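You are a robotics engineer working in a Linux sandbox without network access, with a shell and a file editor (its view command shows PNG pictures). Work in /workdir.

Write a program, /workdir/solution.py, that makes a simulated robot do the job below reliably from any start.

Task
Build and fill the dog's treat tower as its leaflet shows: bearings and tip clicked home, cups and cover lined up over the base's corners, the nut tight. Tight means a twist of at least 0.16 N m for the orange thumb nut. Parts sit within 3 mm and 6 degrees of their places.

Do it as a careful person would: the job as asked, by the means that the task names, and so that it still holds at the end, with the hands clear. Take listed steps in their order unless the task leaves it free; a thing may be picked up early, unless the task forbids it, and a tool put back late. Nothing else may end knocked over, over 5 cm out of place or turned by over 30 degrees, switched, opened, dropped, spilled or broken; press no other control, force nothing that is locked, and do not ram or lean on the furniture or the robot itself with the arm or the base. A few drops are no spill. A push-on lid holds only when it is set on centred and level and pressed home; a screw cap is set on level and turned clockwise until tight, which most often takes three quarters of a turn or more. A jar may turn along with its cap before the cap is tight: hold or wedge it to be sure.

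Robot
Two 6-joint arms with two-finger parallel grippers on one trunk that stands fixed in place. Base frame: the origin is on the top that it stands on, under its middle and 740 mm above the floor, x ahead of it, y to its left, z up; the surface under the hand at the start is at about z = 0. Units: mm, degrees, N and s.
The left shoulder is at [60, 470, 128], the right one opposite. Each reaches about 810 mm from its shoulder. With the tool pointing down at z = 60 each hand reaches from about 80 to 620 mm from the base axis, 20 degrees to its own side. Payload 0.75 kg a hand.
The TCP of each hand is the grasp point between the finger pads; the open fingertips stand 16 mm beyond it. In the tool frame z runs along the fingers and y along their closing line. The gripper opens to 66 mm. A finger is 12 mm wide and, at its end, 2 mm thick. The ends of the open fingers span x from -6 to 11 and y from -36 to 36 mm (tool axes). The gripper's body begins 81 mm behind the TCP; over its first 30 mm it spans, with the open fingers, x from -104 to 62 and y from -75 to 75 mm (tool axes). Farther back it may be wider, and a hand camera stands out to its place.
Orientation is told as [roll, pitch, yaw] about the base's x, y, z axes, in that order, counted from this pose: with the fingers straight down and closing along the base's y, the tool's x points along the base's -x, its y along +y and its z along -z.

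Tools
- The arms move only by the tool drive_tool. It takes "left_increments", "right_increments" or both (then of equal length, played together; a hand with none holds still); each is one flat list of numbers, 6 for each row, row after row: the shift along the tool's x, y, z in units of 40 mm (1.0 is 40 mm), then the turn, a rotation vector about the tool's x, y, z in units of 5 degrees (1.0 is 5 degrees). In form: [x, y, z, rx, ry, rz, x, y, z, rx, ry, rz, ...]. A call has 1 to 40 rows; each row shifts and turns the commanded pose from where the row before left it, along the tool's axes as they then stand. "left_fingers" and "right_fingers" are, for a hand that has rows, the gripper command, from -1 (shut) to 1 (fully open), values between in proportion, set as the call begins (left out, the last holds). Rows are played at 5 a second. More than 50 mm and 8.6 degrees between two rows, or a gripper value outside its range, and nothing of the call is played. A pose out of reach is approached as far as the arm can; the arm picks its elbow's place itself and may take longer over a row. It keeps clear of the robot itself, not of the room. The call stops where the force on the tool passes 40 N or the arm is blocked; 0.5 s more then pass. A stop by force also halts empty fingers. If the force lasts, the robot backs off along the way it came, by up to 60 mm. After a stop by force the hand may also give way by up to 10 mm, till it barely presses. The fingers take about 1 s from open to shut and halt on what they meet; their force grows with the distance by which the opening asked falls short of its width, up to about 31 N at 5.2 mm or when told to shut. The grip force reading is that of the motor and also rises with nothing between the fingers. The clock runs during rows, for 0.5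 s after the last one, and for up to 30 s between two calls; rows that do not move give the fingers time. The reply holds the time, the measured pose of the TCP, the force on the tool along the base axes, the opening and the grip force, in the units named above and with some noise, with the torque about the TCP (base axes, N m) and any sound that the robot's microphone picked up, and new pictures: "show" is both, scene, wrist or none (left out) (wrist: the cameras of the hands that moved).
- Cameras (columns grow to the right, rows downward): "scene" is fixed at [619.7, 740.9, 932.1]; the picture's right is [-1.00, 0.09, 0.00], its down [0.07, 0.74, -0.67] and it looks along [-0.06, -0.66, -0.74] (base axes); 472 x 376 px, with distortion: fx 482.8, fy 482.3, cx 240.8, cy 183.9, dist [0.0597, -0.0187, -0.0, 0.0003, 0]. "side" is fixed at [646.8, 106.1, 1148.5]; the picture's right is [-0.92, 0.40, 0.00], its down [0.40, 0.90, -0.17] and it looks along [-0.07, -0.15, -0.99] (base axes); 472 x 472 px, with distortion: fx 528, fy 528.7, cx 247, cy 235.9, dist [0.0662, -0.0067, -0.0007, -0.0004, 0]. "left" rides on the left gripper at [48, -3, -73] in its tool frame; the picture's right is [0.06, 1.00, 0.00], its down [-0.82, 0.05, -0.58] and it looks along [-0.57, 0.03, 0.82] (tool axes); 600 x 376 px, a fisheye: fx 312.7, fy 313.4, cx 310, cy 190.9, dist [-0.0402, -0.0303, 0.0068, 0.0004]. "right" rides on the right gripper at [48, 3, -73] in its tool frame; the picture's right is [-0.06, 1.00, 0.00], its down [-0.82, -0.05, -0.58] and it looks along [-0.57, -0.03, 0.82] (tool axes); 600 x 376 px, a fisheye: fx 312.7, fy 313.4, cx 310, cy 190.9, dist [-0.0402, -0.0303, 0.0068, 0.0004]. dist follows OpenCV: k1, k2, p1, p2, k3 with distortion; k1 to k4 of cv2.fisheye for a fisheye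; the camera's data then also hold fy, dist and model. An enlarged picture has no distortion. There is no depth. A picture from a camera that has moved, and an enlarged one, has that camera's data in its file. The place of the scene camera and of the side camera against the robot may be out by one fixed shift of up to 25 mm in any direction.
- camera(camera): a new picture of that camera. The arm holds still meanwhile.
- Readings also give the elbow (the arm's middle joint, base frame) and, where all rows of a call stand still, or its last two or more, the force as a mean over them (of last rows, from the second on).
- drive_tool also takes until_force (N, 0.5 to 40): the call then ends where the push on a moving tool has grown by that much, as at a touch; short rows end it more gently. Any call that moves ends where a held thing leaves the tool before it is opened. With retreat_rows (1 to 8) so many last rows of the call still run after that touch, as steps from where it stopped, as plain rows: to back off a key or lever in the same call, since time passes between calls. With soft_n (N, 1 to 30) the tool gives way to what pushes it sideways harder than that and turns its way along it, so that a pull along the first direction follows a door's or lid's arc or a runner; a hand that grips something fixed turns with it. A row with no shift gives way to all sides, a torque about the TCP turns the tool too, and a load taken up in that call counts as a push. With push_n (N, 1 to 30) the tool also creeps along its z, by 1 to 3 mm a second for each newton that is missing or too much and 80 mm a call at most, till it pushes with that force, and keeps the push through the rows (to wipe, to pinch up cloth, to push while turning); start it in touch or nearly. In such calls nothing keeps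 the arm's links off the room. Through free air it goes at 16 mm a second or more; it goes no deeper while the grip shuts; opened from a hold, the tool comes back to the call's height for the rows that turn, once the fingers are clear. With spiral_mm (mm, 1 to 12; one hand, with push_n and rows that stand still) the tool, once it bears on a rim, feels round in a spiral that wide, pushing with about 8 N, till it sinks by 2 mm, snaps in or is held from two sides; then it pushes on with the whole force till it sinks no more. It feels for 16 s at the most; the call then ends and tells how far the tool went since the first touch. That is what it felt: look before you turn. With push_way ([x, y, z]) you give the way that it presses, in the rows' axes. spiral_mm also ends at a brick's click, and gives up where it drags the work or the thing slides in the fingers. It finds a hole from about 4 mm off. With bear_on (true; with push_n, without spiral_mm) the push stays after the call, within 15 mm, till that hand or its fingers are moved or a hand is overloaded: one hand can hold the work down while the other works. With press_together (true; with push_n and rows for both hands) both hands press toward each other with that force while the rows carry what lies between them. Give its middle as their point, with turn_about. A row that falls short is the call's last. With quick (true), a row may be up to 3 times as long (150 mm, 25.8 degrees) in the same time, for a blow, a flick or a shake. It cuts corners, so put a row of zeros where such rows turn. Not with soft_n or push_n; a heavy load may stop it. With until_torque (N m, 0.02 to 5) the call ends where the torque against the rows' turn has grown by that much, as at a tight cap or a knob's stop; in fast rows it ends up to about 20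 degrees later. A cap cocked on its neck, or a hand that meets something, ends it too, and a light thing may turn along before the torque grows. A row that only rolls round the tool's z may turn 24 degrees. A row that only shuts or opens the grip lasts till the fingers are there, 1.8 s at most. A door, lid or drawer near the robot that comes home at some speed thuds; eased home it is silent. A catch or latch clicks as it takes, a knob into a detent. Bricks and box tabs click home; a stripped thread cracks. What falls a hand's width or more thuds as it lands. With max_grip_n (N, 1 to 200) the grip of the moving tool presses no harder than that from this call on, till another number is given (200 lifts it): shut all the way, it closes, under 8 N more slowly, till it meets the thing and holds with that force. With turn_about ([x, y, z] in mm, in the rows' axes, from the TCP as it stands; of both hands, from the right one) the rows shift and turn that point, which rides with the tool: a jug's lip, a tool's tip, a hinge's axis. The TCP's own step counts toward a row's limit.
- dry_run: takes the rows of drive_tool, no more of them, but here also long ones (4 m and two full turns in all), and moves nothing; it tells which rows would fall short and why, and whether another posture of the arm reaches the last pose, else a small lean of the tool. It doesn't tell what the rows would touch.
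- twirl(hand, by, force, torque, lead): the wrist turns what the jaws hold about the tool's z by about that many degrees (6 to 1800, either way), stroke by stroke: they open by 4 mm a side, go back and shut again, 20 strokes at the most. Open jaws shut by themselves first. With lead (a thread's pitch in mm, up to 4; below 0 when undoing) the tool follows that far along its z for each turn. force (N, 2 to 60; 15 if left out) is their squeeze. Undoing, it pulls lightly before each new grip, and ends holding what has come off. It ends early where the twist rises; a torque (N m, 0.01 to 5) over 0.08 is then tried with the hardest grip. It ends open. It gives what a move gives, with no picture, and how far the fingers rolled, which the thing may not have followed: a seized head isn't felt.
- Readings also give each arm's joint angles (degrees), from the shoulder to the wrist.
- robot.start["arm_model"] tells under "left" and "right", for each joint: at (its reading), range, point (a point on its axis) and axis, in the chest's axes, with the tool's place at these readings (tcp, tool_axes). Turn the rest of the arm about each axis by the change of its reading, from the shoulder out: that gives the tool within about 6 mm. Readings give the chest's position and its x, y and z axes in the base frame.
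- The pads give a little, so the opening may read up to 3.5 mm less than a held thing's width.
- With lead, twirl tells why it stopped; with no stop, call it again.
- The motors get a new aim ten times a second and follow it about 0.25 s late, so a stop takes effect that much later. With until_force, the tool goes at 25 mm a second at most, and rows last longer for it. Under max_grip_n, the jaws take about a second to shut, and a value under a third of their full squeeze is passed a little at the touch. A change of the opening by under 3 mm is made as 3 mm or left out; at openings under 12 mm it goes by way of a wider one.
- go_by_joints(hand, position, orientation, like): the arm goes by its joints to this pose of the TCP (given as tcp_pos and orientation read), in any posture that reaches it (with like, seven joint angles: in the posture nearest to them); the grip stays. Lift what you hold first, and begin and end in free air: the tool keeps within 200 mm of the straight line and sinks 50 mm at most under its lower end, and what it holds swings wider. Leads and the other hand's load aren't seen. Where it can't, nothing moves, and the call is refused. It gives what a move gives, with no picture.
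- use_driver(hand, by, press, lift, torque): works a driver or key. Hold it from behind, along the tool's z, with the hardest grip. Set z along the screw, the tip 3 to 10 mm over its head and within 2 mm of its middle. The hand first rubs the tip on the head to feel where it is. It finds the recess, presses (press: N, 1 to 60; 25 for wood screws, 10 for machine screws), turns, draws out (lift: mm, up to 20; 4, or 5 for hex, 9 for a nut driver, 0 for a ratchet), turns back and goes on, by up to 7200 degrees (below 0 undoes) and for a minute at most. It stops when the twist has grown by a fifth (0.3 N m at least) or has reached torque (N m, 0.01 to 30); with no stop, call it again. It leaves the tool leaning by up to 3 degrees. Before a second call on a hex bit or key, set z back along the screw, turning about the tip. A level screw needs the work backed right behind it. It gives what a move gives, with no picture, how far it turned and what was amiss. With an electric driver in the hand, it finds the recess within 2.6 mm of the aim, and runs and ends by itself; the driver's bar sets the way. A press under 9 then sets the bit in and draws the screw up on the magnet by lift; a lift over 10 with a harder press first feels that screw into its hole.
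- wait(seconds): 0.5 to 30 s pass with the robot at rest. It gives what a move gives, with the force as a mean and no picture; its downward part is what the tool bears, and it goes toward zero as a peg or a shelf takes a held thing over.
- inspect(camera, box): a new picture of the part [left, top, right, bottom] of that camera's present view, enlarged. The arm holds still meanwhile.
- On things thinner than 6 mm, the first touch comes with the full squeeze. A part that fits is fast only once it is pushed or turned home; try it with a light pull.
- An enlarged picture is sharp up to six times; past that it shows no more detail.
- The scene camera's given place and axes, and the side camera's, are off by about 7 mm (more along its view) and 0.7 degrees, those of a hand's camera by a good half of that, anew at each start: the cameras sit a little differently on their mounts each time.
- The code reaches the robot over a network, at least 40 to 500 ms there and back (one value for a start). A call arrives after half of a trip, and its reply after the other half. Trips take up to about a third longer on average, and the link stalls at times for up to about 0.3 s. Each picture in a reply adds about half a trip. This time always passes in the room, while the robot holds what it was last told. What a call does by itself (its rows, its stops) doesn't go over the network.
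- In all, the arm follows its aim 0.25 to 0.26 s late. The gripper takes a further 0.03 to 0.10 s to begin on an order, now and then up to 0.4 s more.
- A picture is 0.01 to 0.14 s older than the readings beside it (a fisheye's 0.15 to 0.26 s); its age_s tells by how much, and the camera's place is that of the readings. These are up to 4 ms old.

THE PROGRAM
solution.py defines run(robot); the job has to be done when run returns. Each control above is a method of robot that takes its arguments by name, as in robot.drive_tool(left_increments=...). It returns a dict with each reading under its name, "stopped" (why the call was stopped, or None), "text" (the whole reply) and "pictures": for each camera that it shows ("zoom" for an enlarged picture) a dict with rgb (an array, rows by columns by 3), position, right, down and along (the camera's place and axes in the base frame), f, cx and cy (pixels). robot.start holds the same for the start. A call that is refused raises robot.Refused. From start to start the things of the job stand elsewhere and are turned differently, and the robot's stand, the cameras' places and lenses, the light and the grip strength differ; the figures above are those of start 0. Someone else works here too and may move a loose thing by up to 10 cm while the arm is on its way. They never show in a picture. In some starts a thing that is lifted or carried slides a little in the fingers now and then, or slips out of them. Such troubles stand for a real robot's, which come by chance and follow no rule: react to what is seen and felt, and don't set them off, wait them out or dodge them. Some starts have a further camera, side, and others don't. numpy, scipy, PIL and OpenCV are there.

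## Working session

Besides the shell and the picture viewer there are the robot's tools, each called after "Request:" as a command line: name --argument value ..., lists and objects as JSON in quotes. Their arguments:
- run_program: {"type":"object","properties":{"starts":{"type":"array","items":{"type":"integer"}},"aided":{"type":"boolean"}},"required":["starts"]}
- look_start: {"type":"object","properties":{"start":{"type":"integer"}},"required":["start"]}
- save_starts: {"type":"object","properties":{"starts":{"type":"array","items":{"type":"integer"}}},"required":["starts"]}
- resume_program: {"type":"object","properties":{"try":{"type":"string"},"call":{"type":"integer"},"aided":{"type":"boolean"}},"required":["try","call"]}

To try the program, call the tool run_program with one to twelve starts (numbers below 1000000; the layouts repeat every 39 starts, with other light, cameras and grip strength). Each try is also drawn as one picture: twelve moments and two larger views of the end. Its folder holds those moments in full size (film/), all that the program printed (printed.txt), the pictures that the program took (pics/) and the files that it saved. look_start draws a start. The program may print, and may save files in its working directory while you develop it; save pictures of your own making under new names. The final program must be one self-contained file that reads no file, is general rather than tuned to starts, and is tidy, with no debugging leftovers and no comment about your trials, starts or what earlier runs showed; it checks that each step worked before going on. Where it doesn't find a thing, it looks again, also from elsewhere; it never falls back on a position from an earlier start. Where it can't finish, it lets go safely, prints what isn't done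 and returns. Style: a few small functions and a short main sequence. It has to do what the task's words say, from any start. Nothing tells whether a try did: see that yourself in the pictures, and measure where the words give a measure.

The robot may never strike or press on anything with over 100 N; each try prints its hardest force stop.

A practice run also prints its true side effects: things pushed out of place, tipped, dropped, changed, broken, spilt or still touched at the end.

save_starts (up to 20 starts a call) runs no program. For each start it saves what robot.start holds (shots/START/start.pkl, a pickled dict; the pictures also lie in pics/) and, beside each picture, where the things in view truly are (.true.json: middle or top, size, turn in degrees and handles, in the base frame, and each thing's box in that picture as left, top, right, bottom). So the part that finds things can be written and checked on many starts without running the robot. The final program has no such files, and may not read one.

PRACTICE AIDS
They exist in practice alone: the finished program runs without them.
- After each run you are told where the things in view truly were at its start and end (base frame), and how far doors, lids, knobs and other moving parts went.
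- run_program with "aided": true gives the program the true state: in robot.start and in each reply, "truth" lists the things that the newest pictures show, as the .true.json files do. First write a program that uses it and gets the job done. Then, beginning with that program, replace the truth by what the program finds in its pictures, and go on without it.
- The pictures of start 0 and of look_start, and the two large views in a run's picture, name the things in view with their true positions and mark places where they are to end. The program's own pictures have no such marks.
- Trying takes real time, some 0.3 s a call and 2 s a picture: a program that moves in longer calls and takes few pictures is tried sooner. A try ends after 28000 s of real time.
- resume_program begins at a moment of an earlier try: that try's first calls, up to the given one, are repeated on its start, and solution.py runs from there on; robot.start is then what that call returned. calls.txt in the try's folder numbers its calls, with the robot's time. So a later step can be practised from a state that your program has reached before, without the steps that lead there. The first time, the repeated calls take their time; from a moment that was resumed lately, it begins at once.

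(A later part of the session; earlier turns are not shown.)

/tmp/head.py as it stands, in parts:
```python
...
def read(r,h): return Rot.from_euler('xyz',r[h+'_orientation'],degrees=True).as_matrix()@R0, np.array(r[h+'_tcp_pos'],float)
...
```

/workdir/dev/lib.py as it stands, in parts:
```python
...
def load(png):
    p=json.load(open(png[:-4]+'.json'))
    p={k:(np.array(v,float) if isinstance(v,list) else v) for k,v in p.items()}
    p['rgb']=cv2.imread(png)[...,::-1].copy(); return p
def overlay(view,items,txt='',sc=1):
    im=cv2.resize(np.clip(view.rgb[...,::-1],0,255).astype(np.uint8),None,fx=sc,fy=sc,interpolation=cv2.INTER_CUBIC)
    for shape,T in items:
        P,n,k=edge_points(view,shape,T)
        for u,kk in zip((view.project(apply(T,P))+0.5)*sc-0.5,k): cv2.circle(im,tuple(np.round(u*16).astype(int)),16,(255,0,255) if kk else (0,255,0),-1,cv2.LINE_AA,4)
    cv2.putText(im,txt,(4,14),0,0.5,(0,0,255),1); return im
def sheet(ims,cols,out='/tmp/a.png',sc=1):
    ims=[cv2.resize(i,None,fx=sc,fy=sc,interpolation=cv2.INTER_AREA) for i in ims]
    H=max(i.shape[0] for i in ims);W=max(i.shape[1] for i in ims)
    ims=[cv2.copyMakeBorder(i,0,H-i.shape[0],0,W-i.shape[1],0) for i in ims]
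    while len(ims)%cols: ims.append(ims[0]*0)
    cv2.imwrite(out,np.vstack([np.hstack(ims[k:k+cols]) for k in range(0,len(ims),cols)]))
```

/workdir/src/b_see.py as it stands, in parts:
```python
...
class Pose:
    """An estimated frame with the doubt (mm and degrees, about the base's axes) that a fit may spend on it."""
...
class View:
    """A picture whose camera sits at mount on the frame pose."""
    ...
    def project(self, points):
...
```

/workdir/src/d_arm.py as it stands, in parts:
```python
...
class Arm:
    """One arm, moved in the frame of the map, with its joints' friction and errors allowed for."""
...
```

```bash
cd /workdir && cat src/d_arm.py dev/lib.py dev/x1.py dev/build.py dev/dims.py
```

```text
# ---------------------------------------------------------------- arms

FINGERS_DOWN = np.diag([-1.0, 1.0, -1.0])
SIX = [0, 1, 3, 4, 5, 6]
TIP = 16.0                  # from the TCP to the fingers' ends


def hand_axes(heading, lean):
    """The tool pointing down, then leant so that the fingers point toward heading. The jaws close level."""
    return turn("ZY", heading, -lean) @ FINGERS_DOWN


class Arm:
    """One arm, moved in the frame of the map, with its joints' friction and errors allowed for."""

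    def __init__(self, robot, name):
        self.robot, self.name = robot, name
        model = robot.start["arm_model"][name]
        chest = np.array(robot.start["chest position"])
        self.zero, self.range = np.radians(model["at"])[SIX], np.radians(model["range"])[SIX]
        self.points, self.axes = np.array(model["point"])[SIX] + chest, np.array(model["axis"])[SIX]
        self.rest = frame(np.array(model["tcp"]) + chest, squared(model["tool_axes"]))
        self.errors = np.zeros(15)      # the stand's pose (6), the joints' zeros (6), their sag (3)
        self.local = np.eye(4)          # what the newest look adds to that
        self.sightings = []
        self.note(robot.start)
        self.mount = inv(self.chain(self.q)[0]) @ camera_frame(robot.start["pictures"][name])
        self.way = np.zeros(6)
        self.aim = self.q + self.lead(self.q, self.way)

    def chain(self, q):
        """The tool's frame at joint angles q, its Jacobian and the joints' places."""
        T, axes, points = np.eye(4), [], []
        for axis, point, angle in zip(self.axes, self.points, q - self.zero):
            axes.append(T[:3, :3] @ axis)
            points.append(T[:3, :3] @ point + T[:3, 3])
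            R = cv2.Rodrigues(axis / norm(axis) * angle)[0]
            T = T @ frame(point - R @ point, R)
        T, axes, points = T @ self.rest, np.array(axes), np.array(points)
        return T, np.vstack([np.cross(axes, T[:3, 3] - points).T, axes.T]), points

    def modelled(self, q, errors):
        levers = self.chain(q)[1][2, [1, 2, 4]] / 500
        bent = q + errors[6:12]
        bent[[1, 2, 4]] += errors[12:] * levers
        return nudged(np.eye(4), errors[:6]) @ self.chain(bent)[0]

    def pose_at(self, q):
        return self.local @ self.modelled(q, self.errors)

    def solve(self, T, q, forward=None):
        """Joint angles near q that bring the tool to T, or None."""
        for _ in range(40):
            step = np.linalg.solve(self.chain(q)[1], gap((forward or self.pose_at)(q), T))
            q = q + step * min(1, 0.25 / max(np.abs(step).max(), 1e-9))
            if np.abs(step).max() < 2e-5:
                return q if ((q > self.range[:, 0]) & (q < self.range[:, 1])).all() else None
        return None

    def note(self, reply):
        """Takes in a reply's readings. The tool's pose is told more finely than the joints."""
        name = self.name
        told = frame(reply[name + "_tcp_pos"], turn("xyz", *reply[name + "_orientation"]) @ FINGERS_DOWN)
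        q = np.radians(reply[name + "_joint angles"])[SIX]
        T, jacobian, _ = self.chain(q)
        weight = np.r_[np.full(3, 1 / 0.08), np.full(3, 1 / np.radians(0.04))]
        rows = np.vstack([jacobian * weight[:, None], np.eye(6) / np.radians(0.05)])
        self.q = q + np.linalg.lstsq(rows, np.r_[gap(T, told) * weight, np.zeros(6)], rcond=None)[0]
        self.width, self.force = reply[name + "_width"], np.array(reply[name + "_force"])
        self.reply = reply

    @property
    def T(self):
        return self.pose_at(self.q)

    def lead(self, q, way):
        """How far each joint's aim has to be ahead of it to carry it against friction (way: -1 to 1)."""
        points = self.chain(q)[2]
        reach = norm((points[4] - points[1])[:2])
        rising = np.array([0.11, -0.0006 * reach, -0.15, 0.21, 0.04, 0.05])
        falling = np.array([-0.11, -0.0041 * reach, -0.88, -0.12, -0.28, -0.05])
        return np.radians((rising + falling) / 2 + way * (rising - falling) / 2)

    def play(self, aims, still=1, **options):
        """Sends joint aims as rows of drive_tool."""
        rows, T = [], self.chain(self.aim)[0]
        for aim in aims:
            step = gap(T, self.chain(aim)[0])
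            parts = int(max(norm(step[:3]) / 48, np.degrees(norm(step[3:])) / 8.3)) + 1
            for _ in range(parts):
                rows.append(np.r_[step[:3] @ T[:3, :3] / 40, np.degrees(step[3:] @ T[:3, :3]) / 5] / parts)
                T = nudged(T, step / parts)
        rows += [np.zeros(6)] * still
        self.aim = aims[-1] if len(aims) else self.aim
        for first in range(0, len(rows), 40):
            increments = {self.name + "_increments": np.ravel(rows[first:first + 40]).tolist()}
            self.note(self.robot.drive_tool(**increments, **options))
            if self.reply["stopped"]:
                self.way = np.zeros(6)
                self.aim = self.q + self.lead(self.q, self.way)
                return False
        return True

    def track(self, goals, pace):
        """Joint angles along straight lines through the goals, pace mm to a row."""
        q, T, path = self.q, self.T, []
        for goal in goals:
            step = gap(T, goal)
            parts = int(max(norm(step[:3]), 250 * norm(step[3:])) / pace) + 1
            for _ in range(parts):
                T = nudged(T, step / parts)
                q = self.solve(T, q)
                if q is None:
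                    raise Trouble(f"the {self.name} hand can't reach {np.round(T[:3, 3])}")
                path.append(q)
        return path

    def move(self, *goals, pace=25, free=True, **options):
        """Moves through the goals. In free air, what is left over tells where the aim really is."""
        path, aims, last, begin = self.track(goals, pace), [], self.q, self.q
        for q in path:
            way = np.where(np.abs(q - last) > np.radians(0.015), np.sign(q - last), self.way)
            if (way != self.way)[:3].any():
                aims.append(last + self.lead(last, 0.85 * way + 0.15 * self.way))
            aims.append(q + self.lead(q, way))
            self.way, last = way, q
        done = self.play(aims, **options)
        if done and free:
            self.aim = self.aim + 0.5 * (self.q - last) * (np.abs(last - begin) > np.radians(1))
        return done

    def settle(self, goal, within=0.7, tries=6):
        """Small moves until the tool is at the goal. Returns how far off it stays."""
        target = self.track([goal], 1e3)[-1]
        for _ in range(tries):
            if self.off(goal) < within:
                break
            miss = target - self.q
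            way = np.where(np.abs(miss) > np.radians(0.02), np.sign(miss), self.way)
            aim = np.where(way == self.way, self.aim + miss, target + self.lead(target, 0.9 * way))
            self.way = way
            self.play([aim])
        return self.off(goal)

    def off(self, goal):
        """How far the fingertips are from where the goal has them, in mm."""
        return norm(apply(self.T, (0, 0, TIP)) - apply(goal, (0, 0, TIP)))

    def fingers(self, width, force=200, still=3):
        options = {self.name + "_fingers": float(np.clip(width / 33 - 1, -1, 1)), "max_grip_n": force}
        self.play([], still, **options)
        return self.width
import sys,glob,pickle,json,os
for _f in sorted(glob.glob('/workdir/src/[a-y]_*.py')): exec(compile(open(_f).read(),_f,'exec'))
np.set_printoptions(precision=2,suppress=True,linewidth=170)
def load(png):
    p=json.load(open(png[:-4]+'.json'))
    p={k:(np.array(v,float) if isinstance(v,list) else v) for k,v in p.items()}
    p['rgb']=cv2.imread(png)[...,::-1].copy(); return p
def overlay(view,items,txt='',sc=1):
    im=cv2.resize(np.clip(view.rgb[...,::-1],0,255).astype(np.uint8),None,fx=sc,fy=sc,interpolation=cv2.INTER_CUBIC)
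    for shape,T in items:
        P,n,k=edge_points(view,shape,T)
        for u,kk in zip((view.project(apply(T,P))+0.5)*sc-0.5,k): cv2.circle(im,tuple(np.round(u*16).astype(int)),16,(255,0,255) if kk else (0,255,0),-1,cv2.LINE_AA,4)
    cv2.putText(im,txt,(4,14),0,0.5,(0,0,255),1); return im
def sheet(ims,cols,out='/tmp/a.png',sc=1):
    ims=[cv2.resize(i,None,fx=sc,fy=sc,interpolation=cv2.INTER_AREA) for i in ims]
    H=max(i.shape[0] for i in ims);W=max(i.shape[1] for i in ims)
    ims=[cv2.copyMakeBorder(i,0,H-i.shape[0],0,W-i.shape[1],0) for i in ims]
    while len(ims)%cols: ims.append(ims[0]*0)
    cv2.imwrite(out,np.vstack([np.hstack(ims[k:k+cols]) for k in range(0,len(ims),cols)]))
import pickle
np.set_printoptions(precision=2,suppress=True,linewidth=170)
def zoom(robot,name,view,X,rad):
    X=np.array(X,float); R=view.T[:3,:3]; uv=view.project(X+rad*np.array([R[:,0],-R[:,0],R[:,1],-R[:,1]]))
    b=np.r_[np.maximum(uv.min(0),0),np.minimum(uv.max(0),view.size)].astype(int).tolist()
    return robot.inspect(camera=name,box=b)['pictures']['zoom']
def run(robot):
    L,R=Arm(robot,'left'),Arm(robot,'right'); log=[]
    R.errors[6:]=np.radians([-0.29,-0.96,0.23,1.74,-1.62,-0.26,.1,1.3,.29]); L.errors[6:]=np.radians([0.04,0.36,-0.09,-0.76,1.,1.96,.13,-1.19,-.34])
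    def go(A,p,az,lean,**k):
        G=frame(p,hand_axes(az,lean)); A.move(G,**k); e=gap(G,A.T); n=A.reply['time_s']; o=A.settle(G); print(A.name,p,'first',e[:3],np.degrees(e[3:]),'settled',round(o,2),round(A.reply['time_s']-n,1)); return G
    go(R,(450,-250,260),20,25); go(L,(450,300,240),-20,25)
    go(R,(500,-60,200),45,35); go(R,(500,-60,170),45,35)
    go(L,(440,10,200),-45,35)
    for w in (66,22):
        R.fingers(w,still=5)
        for p,az,lean in (((450,0,200),-45,35),((445,5,175),-45,55)):
            go(L,p,az,lean); pic=robot.camera(camera='left')['pictures']['left']; v=View(pic,Pose(L.T),L.mount)
            log.append(('L',L.T,R.T,R.width,pic,zoom(robot,'left',v,apply(R.T,(0,0,0)),50)))
        for cam in ('scene','side'):
            pic=robot.start['pictures'][cam]; v=View(pic,Pose(camera_frame(pic))); log.append((cam,None,R.T,R.width,pic,zoom(robot,cam,v,apply(R.T,(0,0,-30)),100)))
    go(L,(430,250,200),-30,25); R.fingers(0,still=5)
    pic=robot.start['pictures']['scene']; v=View(pic,Pose(camera_frame(pic)))
    go(R,(470,-45,160),45,30); go(R,(470,-45,120),45,30)
    d=np.array([.707,.707,0])
    for s in (24,18,14,10,6,2):
        G=frame(np.array([505,-10,120])-d*s-d*8,hand_axes(45,30)); G=nudged(G,np.r_[d*0,0,0,0]); R.move(G,pace=3,free=False); print(s,gap(G,R.T)[:3],R.force); log.append(('push',None,R.T,0,pic,zoom(robot,'scene',v,(505,-10,60),90)))
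    go(R,(470,-45,120),45,30); log.append(('push',None,R.T,0,pic,zoom(robot,'scene',v,(505,-10,60),90)))
    rng=np.random.default_rng(1)
    go(R,(480,-45,170),45,30)
    for k in range(12): go(R,np.array([480,-45,170])+np.round(rng.normal(size=3)*(3 if k%2 else 10)),45,30,pace=5)
    pickle.dump(log,open('log.pkl','wb'))
import sys,glob
# build.py main.py  -> solution.py = src/[a-y]_*.py + main
s=''.join(open(f).read() for f in sorted(glob.glob('/workdir/src/[a-y]_*.py')))+''.join(open(f).read() for f in sys.argv[1:])
open('/workdir/solution.py','w').write(s); compile(s,'s','exec')
exec(open('/workdir/dev/lib.py').read())
D=dict(tR=48,tr=21,th=20,tin=18,hubr=14,hubh=19,armw=7,armh=14,hole=4.5,seat=17,
 cdr=21,cdh=4,ckR=55,ckr=6.5,ckh=16,chr=14,chh=10,caw=7,cah=4,chole=4.7,
 bR=48,br=24,bh=12,rodh=112,rodr=3.9,rodr2=2.8,rodc=2,seal=9.2,nr=15,nr2=14.6,nl=3,nh=13,nhole=4.2,pr=9,ph1=15,ph2=20,pr2=4.5,trr=11.3,trh=13)
def shapes(D):
    d=type('D',(),D); S={}
    for c in ('teal','yellow','pink'):
        S[c]=Shape(c,thrice(drum(d.tr,0,d.th,0.5,(-d.tR,0)),block((-30,-10),(-d.armw,d.armw),(0,d.armh)))+[drum(d.hubr,0,d.hubh,0.5)],[(r,-1) for r in thrice(ring(d.tin,d.th,(-d.tR,0)))]+[(ring(d.hole,d.seat),-1)])
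    S['cover']=Shape('blue',thrice(drum(d.cdr,0,d.cdh,0.5,(-d.tR,0)),drum(d.ckr,2,d.ckh,1.5,(-d.ckR,0)),block((-30,-10),(-d.caw,d.caw),(0,d.cah)))+[drum(d.chr,0,d.chh,0.5)])
    S['base']=Shape('blue',[np.vstack(thrice(drum(d.br,0,d.bh,0.8,(-d.bR,0))))],hidden=lambda p:(p[:,2]<3)&(norm(p[:,:2],axis=1)<64))
    S['rod']=Shape('steel',[np.vstack([ring(d.rodr,d.rodh-40),ring(d.rodr,d.rodh-d.rodc),ring(d.rodr2,d.rodh)])],hidden=lambda p:p[:,2]<d.rodh-39)
    S['bearing']=Shape('red',[ring(d.seal,7)])
    S['nut']=Shape('orange',[np.vstack([ring(d.nr,d.nl),ring(d.nr,d.nh-1),ring(d.nr2,d.nh)])],[(ring(d.nhole,d.nh),-1),(ring(d.nr2,d.nh),1)])
    S['tip']=Shape('red',[np.vstack([drum(d.pr,0,d.ph1,0.3),ring(d.pr2,d.ph2)])])
    for c in ('liver','spinach','oat'): S[c]=Shape(c,[drum(d.trr,0,d.trh,0.8)])
    return S
def world():
    B=[('teal',(613,-170,9)),('pink',(613,-315,9)),('yellow',(467,-315,9))]+[('bearing',(430,y,15)) for y in (180,240,300)]
    for i,y in enumerate((195,255,315)):
        for j,x in enumerate((515,570,625)): B.append((('oat','spinach','liver')[(i+j)%3],(x,y,10.5)))
    B=[(n,Pose(frame(p))) for n,p in B]
    base=Pose(frame((505,-9,9)),(3,3,0,0,0,2))
    return B+[('base',base),('rod',base),('nut',Pose(frame((614,106,9)),(3,3,0,0,0,0))),('tip',Pose(frame((550,106,9)),(3,3,0,0,0,0)))]
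def visible(v,S,B,minpx=5):
    out=[]
    for n,p in B:
        m=apply(p.T,S[n].middle)
        if (m-v.T[:3,3])@v.T[:3,2]>30 and v.holds(v.project(m),-20) and S[n].radius*v.scale(m)>minpx and (v.T[2,3]-m[2])/norm(v.T[:3,3]-m)>0.25: out.append((v,S[n],p))
    return out
def locate_camera(views,S,B,key=None):
    pose=views[0].pose; s=[x for v in views for x in visible(v,S,B)]
    sh=[]
    for v,shape,p in s:
        if shape.colour in ('steel','oat') or v is not views[-1] and len(visible(views[-1],S,B)): continue
        sc,T=match(v,shape,p.T,25); sh.append((sc*shape.radius*v.scale(p.T[:3,3]),p.T[:3,3]-T[:3,3]))
    pose.T=frame(pose.T[:3,3]+max(sh,key=lambda a:a[0])[1],pose.T[:3,:3])
    keep=[(p,p.doubt) for n,p in B]
    for n,p in B: p.doubt=(0,)*6
    q=fit([x for x in s if x[1].colour!='steel'],(10,7,5,4,3,2,1.5,1,1))
    for p,d in keep[::-1]: p.doubt=d
    return s,q
```

```bash
cd /workdir && cat runs/008_start4/printed.txt | head -60; ls runs/008_start4 runs/008_start4/pics | head -60; cat > /tmp/v.py <<'E'
exec(open('/workdir/dev/lib.py').read())
log=pickle.load(open('/workdir/runs/008_start4/log.pkl','rb'))
print([l[0] for l in log])
sheet([l[5]['rgb'][...,::-1] for l in log if l[0]!='push'],4,'/tmp/a.png',0.7)
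sheet([l[5]['rgb'][...,::-1] for l in log if l[0]=='push'],4,'/tmp/b.png',0.9)
E
python3 /tmp/v.py
```

```text
right (450, -250, 260) first [ 0.01  0.75 -2.14] [ 0.03  0.42 -0.14] settled 0.67 6.3
left (450, 300, 240) first [-1.09 -0.88 -1.49] [-0.08  0.49 -0.08] settled 0.26 4.2
right (500, -60, 200) first [ 0.38 -1.68 -3.61] [-0.23  0.24 -0.19] settled 1.7 6.3
right (500, -60, 170) first [-0.69  0.66 -1.76] [-0.21  0.28 -0.01] settled 1.62 6.3
left (440, 10, 200) first [-1.52 -0.19 -1.04] [-0.12  0.58  0.1 ] settled 0.61 1.1
left (450, 0, 200) first [-0.28  0.21 -0.39] [ 0.08 -0.09 -0.17] settled 0.52 0.0
left (445, 5, 175) first [ 1.91  0.06 -1.27] [0.36 0.1  0.06] settled 0.2 1.0
left (450, 0, 200) first [ 0.99  1.46 -2.02] [ 0.31  0.18 -0.15] settled 1.96 6.2
left (445, 5, 175) first [ 1.59  1.65 -0.08] [-0.39 -0.01  0.49] settled 0.29 3.2
left (430, 250, 200) first [-0.46  0.67  0.07] [-0.44 -0.01 -0.13] settled 1.14 6.3
right (470, -45, 160) first [-0.98  0.84 -2.12] [-0.35 -0.04  0.34] settled 0.53 1.0
right (470, -45, 120) first [ 0.01 -0.28  0.02] [0.   0.05 0.02] settled 0.27 0.0
24 [ 0.02 -0.77 -0.97] [-4.6 -4.9 -0.6]
18 [-0.75 -0.24 -1.6 ] [-2.5 -1.6  0.2]
14 [-0.82 -0.94 -1.85] [-3.4 -4.4 -0.1]
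10 [-0.3  -0.34 -1.26] [-3.5 -4.9 -1. ]
6 [ 0.02  0.03 -0.81] [-4.7 -4.1 -1.3]
2 [-0.19 -0.34 -0.94] [-4.6 -4.6 -0.5]
right (470, -45, 120) first [ 1.48 -0.79  0.24] [-0.08 -0.32 -0.08] settled 0.77 6.2
right (480, -45, 170) first [-0.13 -0.85 -0.84] [0.04 0.27 0.1 ] settled 0.58 2.1
right [483. -37. 173.] first [ 0.92 -1.04 -0.45] [ 0.22  0.   -0.2 ] settled 0.41 1.1
right [476. -42. 171.] first [ 0.84 -0.64  0.63] [-0.13 -0.25 -0.17] settled 0.26 5.3
right [475. -39. 174.] first [ 1.13 -1.85 -1.11] [-0.21  0.14 -0.05] settled 1.17 6.3
right [481. -45. 172.] first [-0.06 -0.12 -2.32] [-0.01  0.35 -0.25] settled 0.57 3.1
right [473. -47. 165.] first [ 1.33 -0.76  1.27] [ 0.14 -0.28 -0.06] settled 0.57 5.2
right [482. -45. 169.] first [ 0.02  0.07 -1.04] [-0.18  0.3   0.01] settled 0.46 4.2
right [472. -48. 170.] first [ 1.43 -0.77  0.81] [ 0.01  0.06 -0.06] settled 1.25 6.5
right [479. -41. 173.] first [-0.1   0.06 -0.77] [ 0.05 -0.04 -0.01] settled 0.09 1.0
right [453. -64. 168.] first [ 0.99 -1.38  1.32] [ 0.23 -0.02 -0.23] settled 0.49 4.2
right [479. -44. 171.] first [-0.14 -1.11 -1.3 ] [-0.29  0.11  0.08] settled 0.3 6.3
right [501. -56. 166.] first [ 0.43 -0.17 -0.87] [-0.14  0.16 -0.06] settled 0.48 1.2
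right [486. -43. 172.] first [ 1.02 -0.91  0.49] [-0.29 -0.02 -0.1 ] settled 1.94 6.2
runs/008_start4:
calls.txt
film
film.png
log.pkl
pics
printed.txt
solution.py

runs/008_start4/pics:
000_left.json
000_left.png
000_right.json
000_right.png
000_scene.json
000_scene.png
000_side.json
000_side.png
037_left.json
037_left.png
038_zoom.json
038_zoom.png
042_left.json
042_left.png
043_zoom.json
043_zoom.png
044_zoom.json
044_zoom.png
045_zoom.json
045_zoom.png
056_left.json
056_left.png
057_zoom.json
057_zoom.png
063_left.json
063_left.png
064_zoom.json
064_zoom.png
065_zoom.json
065_zoom.png
066_zoom.json
066_zoom.png
082_zoom.json
082_zoom.png
084_zoom.json
084_zoom.png
087_zoom.json
087_zoom.png
089_zoom.json
089_zoom.png
091_zoom.json
091_zoom.png
093_zoom.json
093_zoom.png
103_zoom.json
103_zoom.png
['L', 'L', 'scene', 'side', 'L', 'L', 'scene', 'side', 'push', 'push', 'push', 'push', 'push', 'push', 'push']
```

View /tmp/a.png

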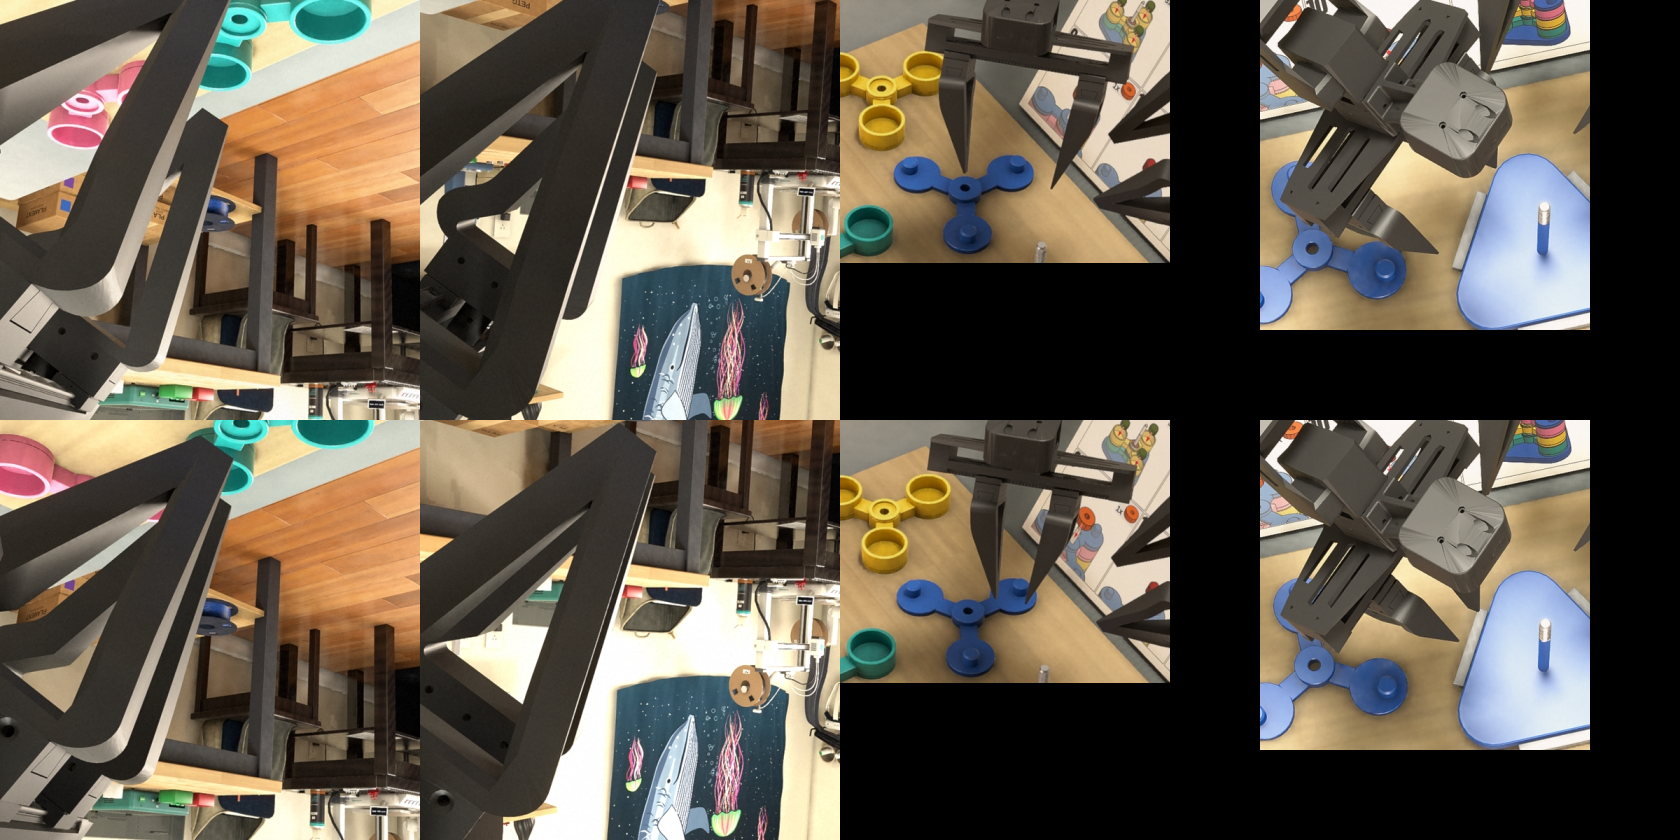

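View /tmp/b.png

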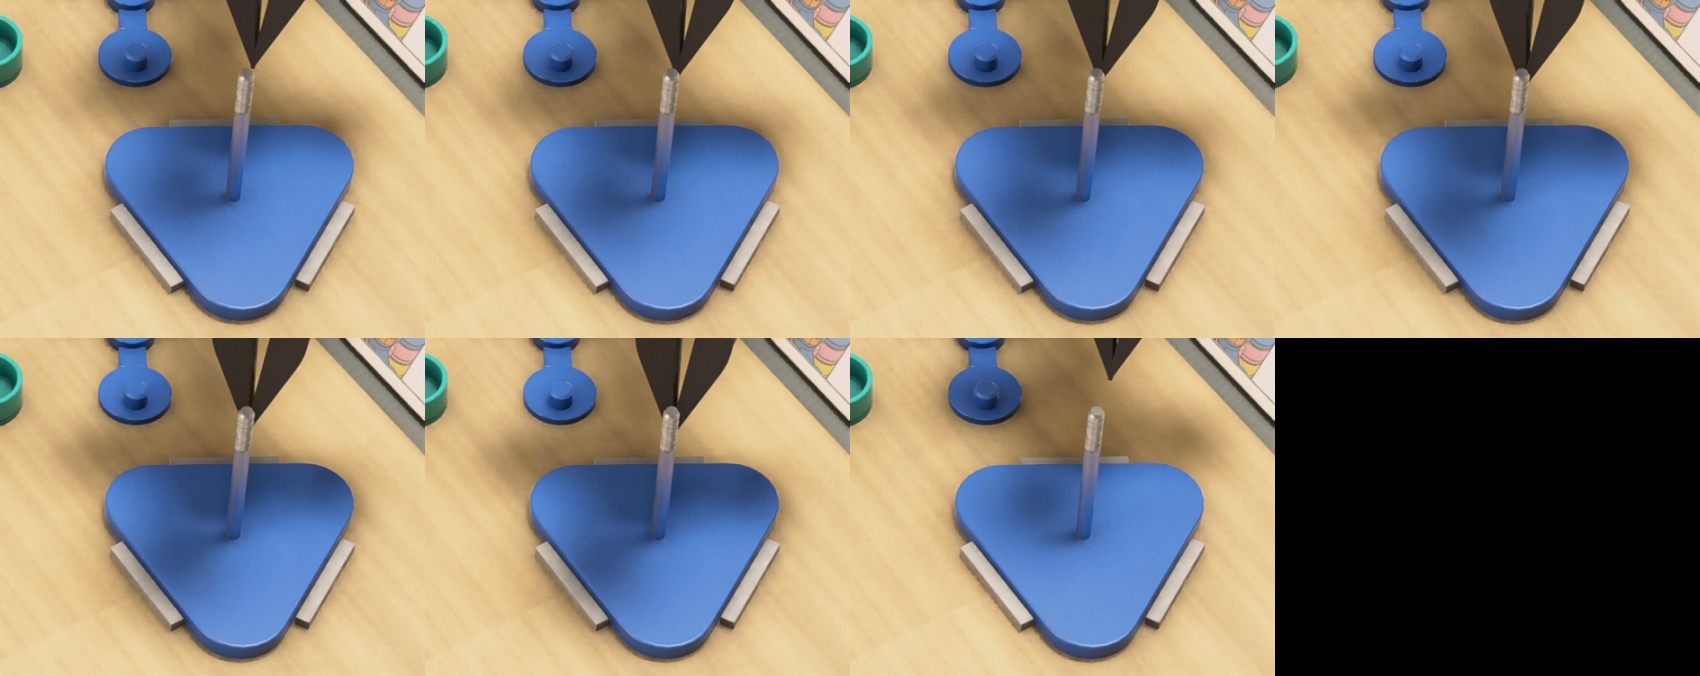

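```bash
cd /workdir && cat > /tmp/v.py <<'E'
exec(open('/workdir/dev/lib.py').read())
class Rb: pass
ims=[]
for s,name in ((0,'left'),(0,'right'),(4,'left'),(4,'right')):
    rb=Rb(); rb.start=pickle.load(open(f'shots/{s}/start.pkl','rb'))
    A=Arm(rb,name); v=View(rb.start['pictures'][name],Pose(np.eye(4)),A.mount)
    print(A.mount[:3].round(3),A.width)
    im=overlay(v,[],sc=1.5)
    for sy in (-1,1):
        for x in (-6,6):
            for z in (16,0,-16):
                u=(v.project(np.array([x,sy*33,z]))+.5)*1.5
                cv2.circle(im,tuple(u.astype(int)),2,(0,255,0) if x>0 else (0,0,255),-1)
    ims.append(im)
sheet(ims,2)
E
python3 /tmp/v.py
```

```text
[[  0.06  -0.82  -0.57  47.51]
 [  1.     0.05   0.03  -2.79]
 [  0.    -0.58   0.82 -72.76]] 65.9
[[ -0.06  -0.82  -0.57  48.16]
 [  1.    -0.05  -0.04   2.49]
 [  0.    -0.58   0.82 -72.72]] 65.9
[[  0.06  -0.82  -0.57  47.94]
 [  1.     0.05   0.03  -2.97]
 [ -0.    -0.57   0.82 -72.32]] 66.0
[[ -0.06  -0.82  -0.57  47.1 ]
 [  1.    -0.05  -0.03   3.08]
 [ -0.    -0.58   0.82 -73.17]] 66.0
```

View /tmp/a.png

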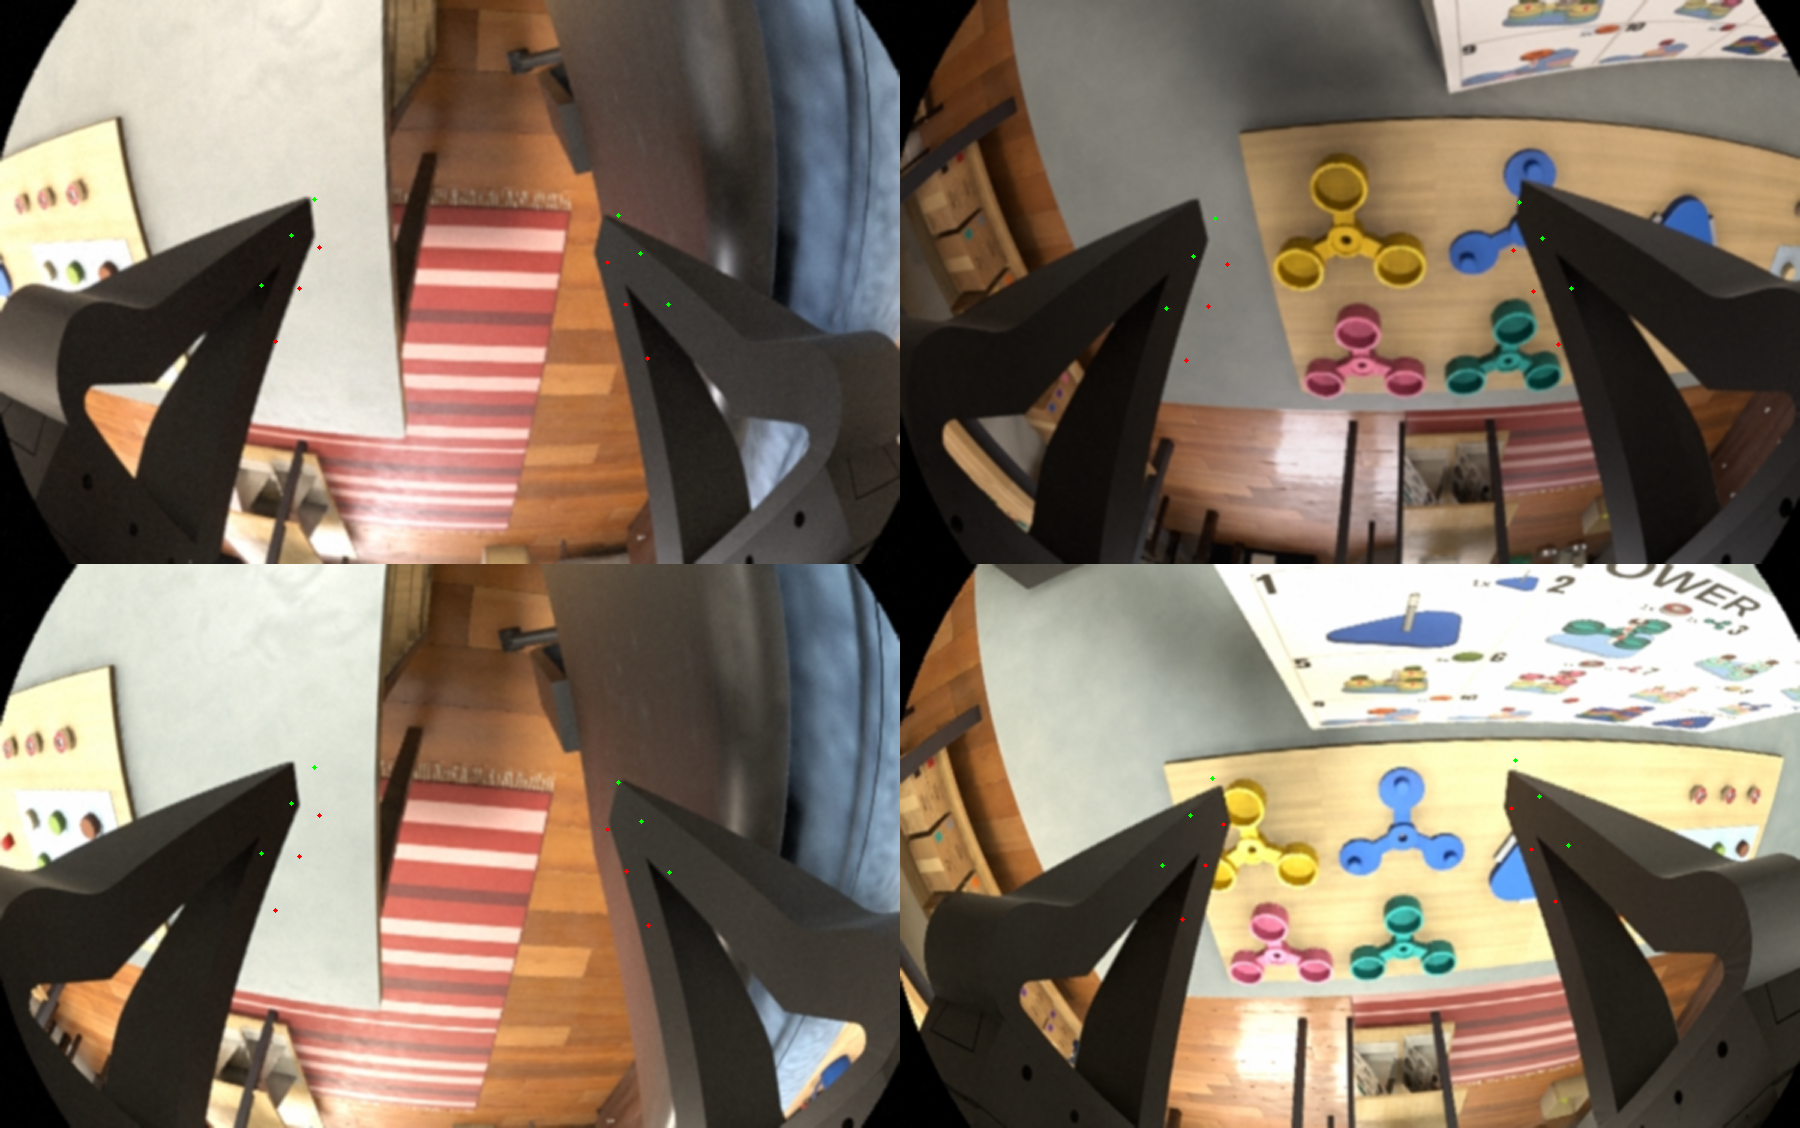

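```bash
cd /workdir && cat dev/dims2.py && python3 - <<'E'
import pickle,json
s=pickle.load(open('shots/3/start.pkl','rb'))
print(s.keys())
for k,p in s['pictures'].items(): print(k,{a:(b if a!='rgb' else b.shape) for a,b in p.items()})
print(s['arm_model']['left'])
E
cat runs/008_start4/calls.txt | sed -n 1,12p | cut -c1-400
```

```text
exec(open('/workdir/dev/dims.py').read())
S=shapes(D); B=world(); log=pickle.load(open('runs/006_start4/log.pkl','rb')); sights=[]; cams=[]; show=[]
cover=Pose(frame((467,-170,9)))
for i,e in enumerate(log):
    p=e['r']['pictures'][e['hand']]; pose=Pose(camera_frame(p),(15,15,15,4,4,4)); T0=pose.T
    pose.T=nudged(T0,np.r_[[-9,-2,4],np.radians([2,0,-.5])] if e['hand']=='right' else np.r_[[4,-2,-4],np.radians([0,1.2,1.4])])
    vs=[View(p,pose),View(e['zoom'],pose)]
    s,q=locate_camera(vs,S,B+[('cover',cover)]*(i<=7)); sights+=[x for x,qq in zip(s,q+[1]*9)]; cams.append((pose,T0,e)); show.append(vs[1])
for run,groups in (('003_start4',[[6,7,8]]),('004_start5',[range(1,7),range(7,13)])):
    for g in groups:
        ps=[load(f'runs/{run}/pics/{k:03d}_zoom.png') for k in g]; pose=Pose(camera_frame(ps[0]),(25,25,25,1,1,1))
        vs=[View(p,pose) for p in ps][::-1]; s,q=locate_camera(vs,S,B+[('cover',cover)]); sights+=s; show+=vs[-1:]; print(np.round(q,1))
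name={id(v):k for k,v in S.items()}; sights=[(v,name[id(s)],p) for v,s,p in sights]
free=[k for k in D if k not in ('tR','trh','chole')]
poses=list({id(p):p for v,n,b in sights for p in (v.pose,b) if any(p.doubt)}.values()); idx={id(p):i for i,p in enumerate(poses)}
def verts(s): return np.vstack(list(s.solids)+[c for c,_ in s.creases])
from scipy.spatial import cKDTree
for reach in (3,2,2,1.5,1.5,1,1,.7,.7,.5,.5):
    S=shapes(D); dV={k:{n:(verts(s)-verts(S[n]))/0.01 for n,s in shapes({**D,k:D[k]+0.01}).items()} for k in free}
    N=6*len(poses)+len(free); H=np.zeros((N,N)); g=np.zeros(N)
    for v,n,b in sights:
        P,nn,kk=edge_points(v,S[n],b.T)
        if len(P)<3: continue
        sc=v.scale(apply(b.T,S[n].middle)); span=max(2.5,reach*sc); u=v.project(apply(b.T,P)); off,st=seek_edges(v,S[n].colour,u,nn,kk,span)
        J=np.zeros((len(P),N)); f=lambda Q:((v.project(apply(b.T,Q))-u)*nn).sum(-1)
        for p in (v.pose,b):
            if id(p) in idx:
                T=p.T
                for k in np.flatnonzero(p.doubt):
                    h=1e-3*(1 if k<3 else 0.01); p.T=nudged(T,h*np.eye(6)[k]); J[:,6*idx[id(p)]+k]=f(P)/1e-3
                p.T=T
        near=cKDTree(verts(S[n])).query(P)[1]
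        for j,k in enumerate(free):
            if dV[k][n].any(): J[:,6*len(poses)+j]=f(P+0.01*dV[k][n][near])/0.01
        w=st/(0.5+0.1*sc)**2/(1+(off/(span/3))**2)**2
        H+=J.T*w@J; g+=J.T*w@off
    x=np.linalg.solve(H+np.eye(N)*0.3,g)*1.3
    for p in poses: p.T=nudged(p.T,x[6*idx[id(p)]:][:6]*[1,1,1,.01,.01,.01])
    for j,k in enumerate(free): D[k]+=x[6*len(poses)+j]
print({k:round(float(v),2) for k,v in D.items()})
for n,p in B[-3:]: print(n,p.T[:3,3],yaw_of(p.T))
for pose,T0,e in cams: g=gap(T0,pose.T); print(e['hand'],e['name'],g[:3],np.degrees(g[3:]),e['r'][e['hand']+'_joint angles'])
S=shapes(D)
sheet([overlay(show[i],[(S[n],p.T) for v,n,p in sights if v is show[i]],str(i)) for i in (4,6,8,9,14,15,16,19,22)],3)
pickle.dump([(e['hand'],pose.T,T0,{k:v for k,v in e['r'].items() if k!='pictures'}) for pose,T0,e in cams],open('/tmp/cams.pkl','wb'))
dict_keys(['stopped', 'text', 'time_s', 'left_tcp_pos', 'left_orientation', 'left_force', 'left_torque', 'left_width', 'left_grip_force', 'left_joint angles', 'left_elbow', 'right_tcp_pos', 'right_orientation', 'right_force', 'right_torque', 'right_width', 'right_grip_force', 'right_joint angles', 'right_elbow', 'chest position', 'chest axes', 'pictures', 'arm_model'])
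scene {'position': array([ 995.7, -416.2,  763.8]), 'right': array([0.6093, 0.793 , 0.    ]), 'down': array([ 0.6092, -0.4681, -0.6401]), 'along': array([-0.5076,  0.39  , -0.7683]), 'f': 467.6, 'cx': 240.8, 'cy': 183.9, 'fy': 467.0, 'dist': array([ 0.0597, -0.0187, -0.    ,  0.0003,  0.    ]), 'model': 'radial', 'age_s': 0.121, 'rgb': (376, 472, 3)}
right {'position': array([ 247.9, -190.7,  349.8]), 'right': array([ 0.0557,  0.9984, -0.0129]), 'down': array([ 0.8219, -0.0384,  0.5683]), 'along': array([ 0.5669, -0.0422, -0.8227]), 'f': 312.7, 'cx': 310.0, 'cy': 190.9, 'fy': 313.4, 'dist': array([-0.0402, -0.0303,  0.0068,  0.0004]), 'model': 'fisheye', 'age_s': 0.209, 'rgb': (376, 600, 3)}
left {'position': array([301.4,  49.1, 293.3]), 'right': array([-0.0529,  0.9985,  0.0126]), 'down': array([0.8234, 0.0365, 0.5662]), 'along': array([ 0.565 ,  0.0403, -0.8241]), 'f': 312.7, 'cx': 310.0, 'cy': 190.9, 'fy': 313.4, 'dist': array([-0.0402, -0.0303,  0.0068,  0.0004]), 'model': 'fisheye', 'age_s': 0.158, 'rgb': (376, 600, 3)}
side {'position': array([ 442.5,   -9.9, 1001.4]), 'right': array([-0.3237, -0.9462,  0.    ]), 'down': array([-0.9266,  0.3169, -0.2026]), 'along': array([ 0.1917, -0.0656, -0.9793]), 'f': 496.5, 'cx': 247.0, 'cy': 235.9, 'fy': 497.2, 'dist': array([ 0.0662, -0.0067, -0.0007, -0.0004,  0.    ]), 'model': 'radial', 'age_s': 0.117, 'rgb': (472, 472, 3)}
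{'at': [55.34, 35.42, 0.01, 38.68, 0.16, 106.92, 54.95], 'range': [[-175.0, 175.0], [-104.0, 70.0], [0.0, 0.0], [2.0, 178.0], [-175.0, 175.0], [-105.0, 126.0], [-175.0, 175.0]], 'point': [[60.0, 470.0, -48.0], [60.0, 470.0, 0.0], [60.0, 470.0, 0.0], [186.5, 287.1, 210.0], [295.9, 128.9, 264.8], [350.6, 49.8, 292.2], [349.3, 51.1, 187.5]], 'axis': [[0.0, 0.0, -1.0], [0.8225, 0.5687, 0.0], [0.0, 0.0, 0.0], [0.8225, 0.5687, 0.0], [-0.547, 0.791, -0.274], [0.823, 0.5681, -0.0026], [0.0122, -0.0131, 0.9998]], 'slides': [False, False, False, False, False, False, False], 'tcp': [348.2, 52.4, 92.5], 'tool_axes': [[-0.9999, 0.0067, 0.0115], [0.0068, 0.9999, 0.013], [-0.0114, 0.0131, -0.9999]]}
1 3.0 s drive_tool
2 4.1 s drive_tool
3 5.1 s drive_tool
4 6.2 s drive_tool
5 7.2 s drive_tool
6 8.3 s drive_tool
7 9.3 s drive_tool
8 13.6 s drive_tool
9 14.6 s drive_tool
10 15.7 s drive_tool
11 16.7 s drive_tool
12 17.8 s drive_tool
```

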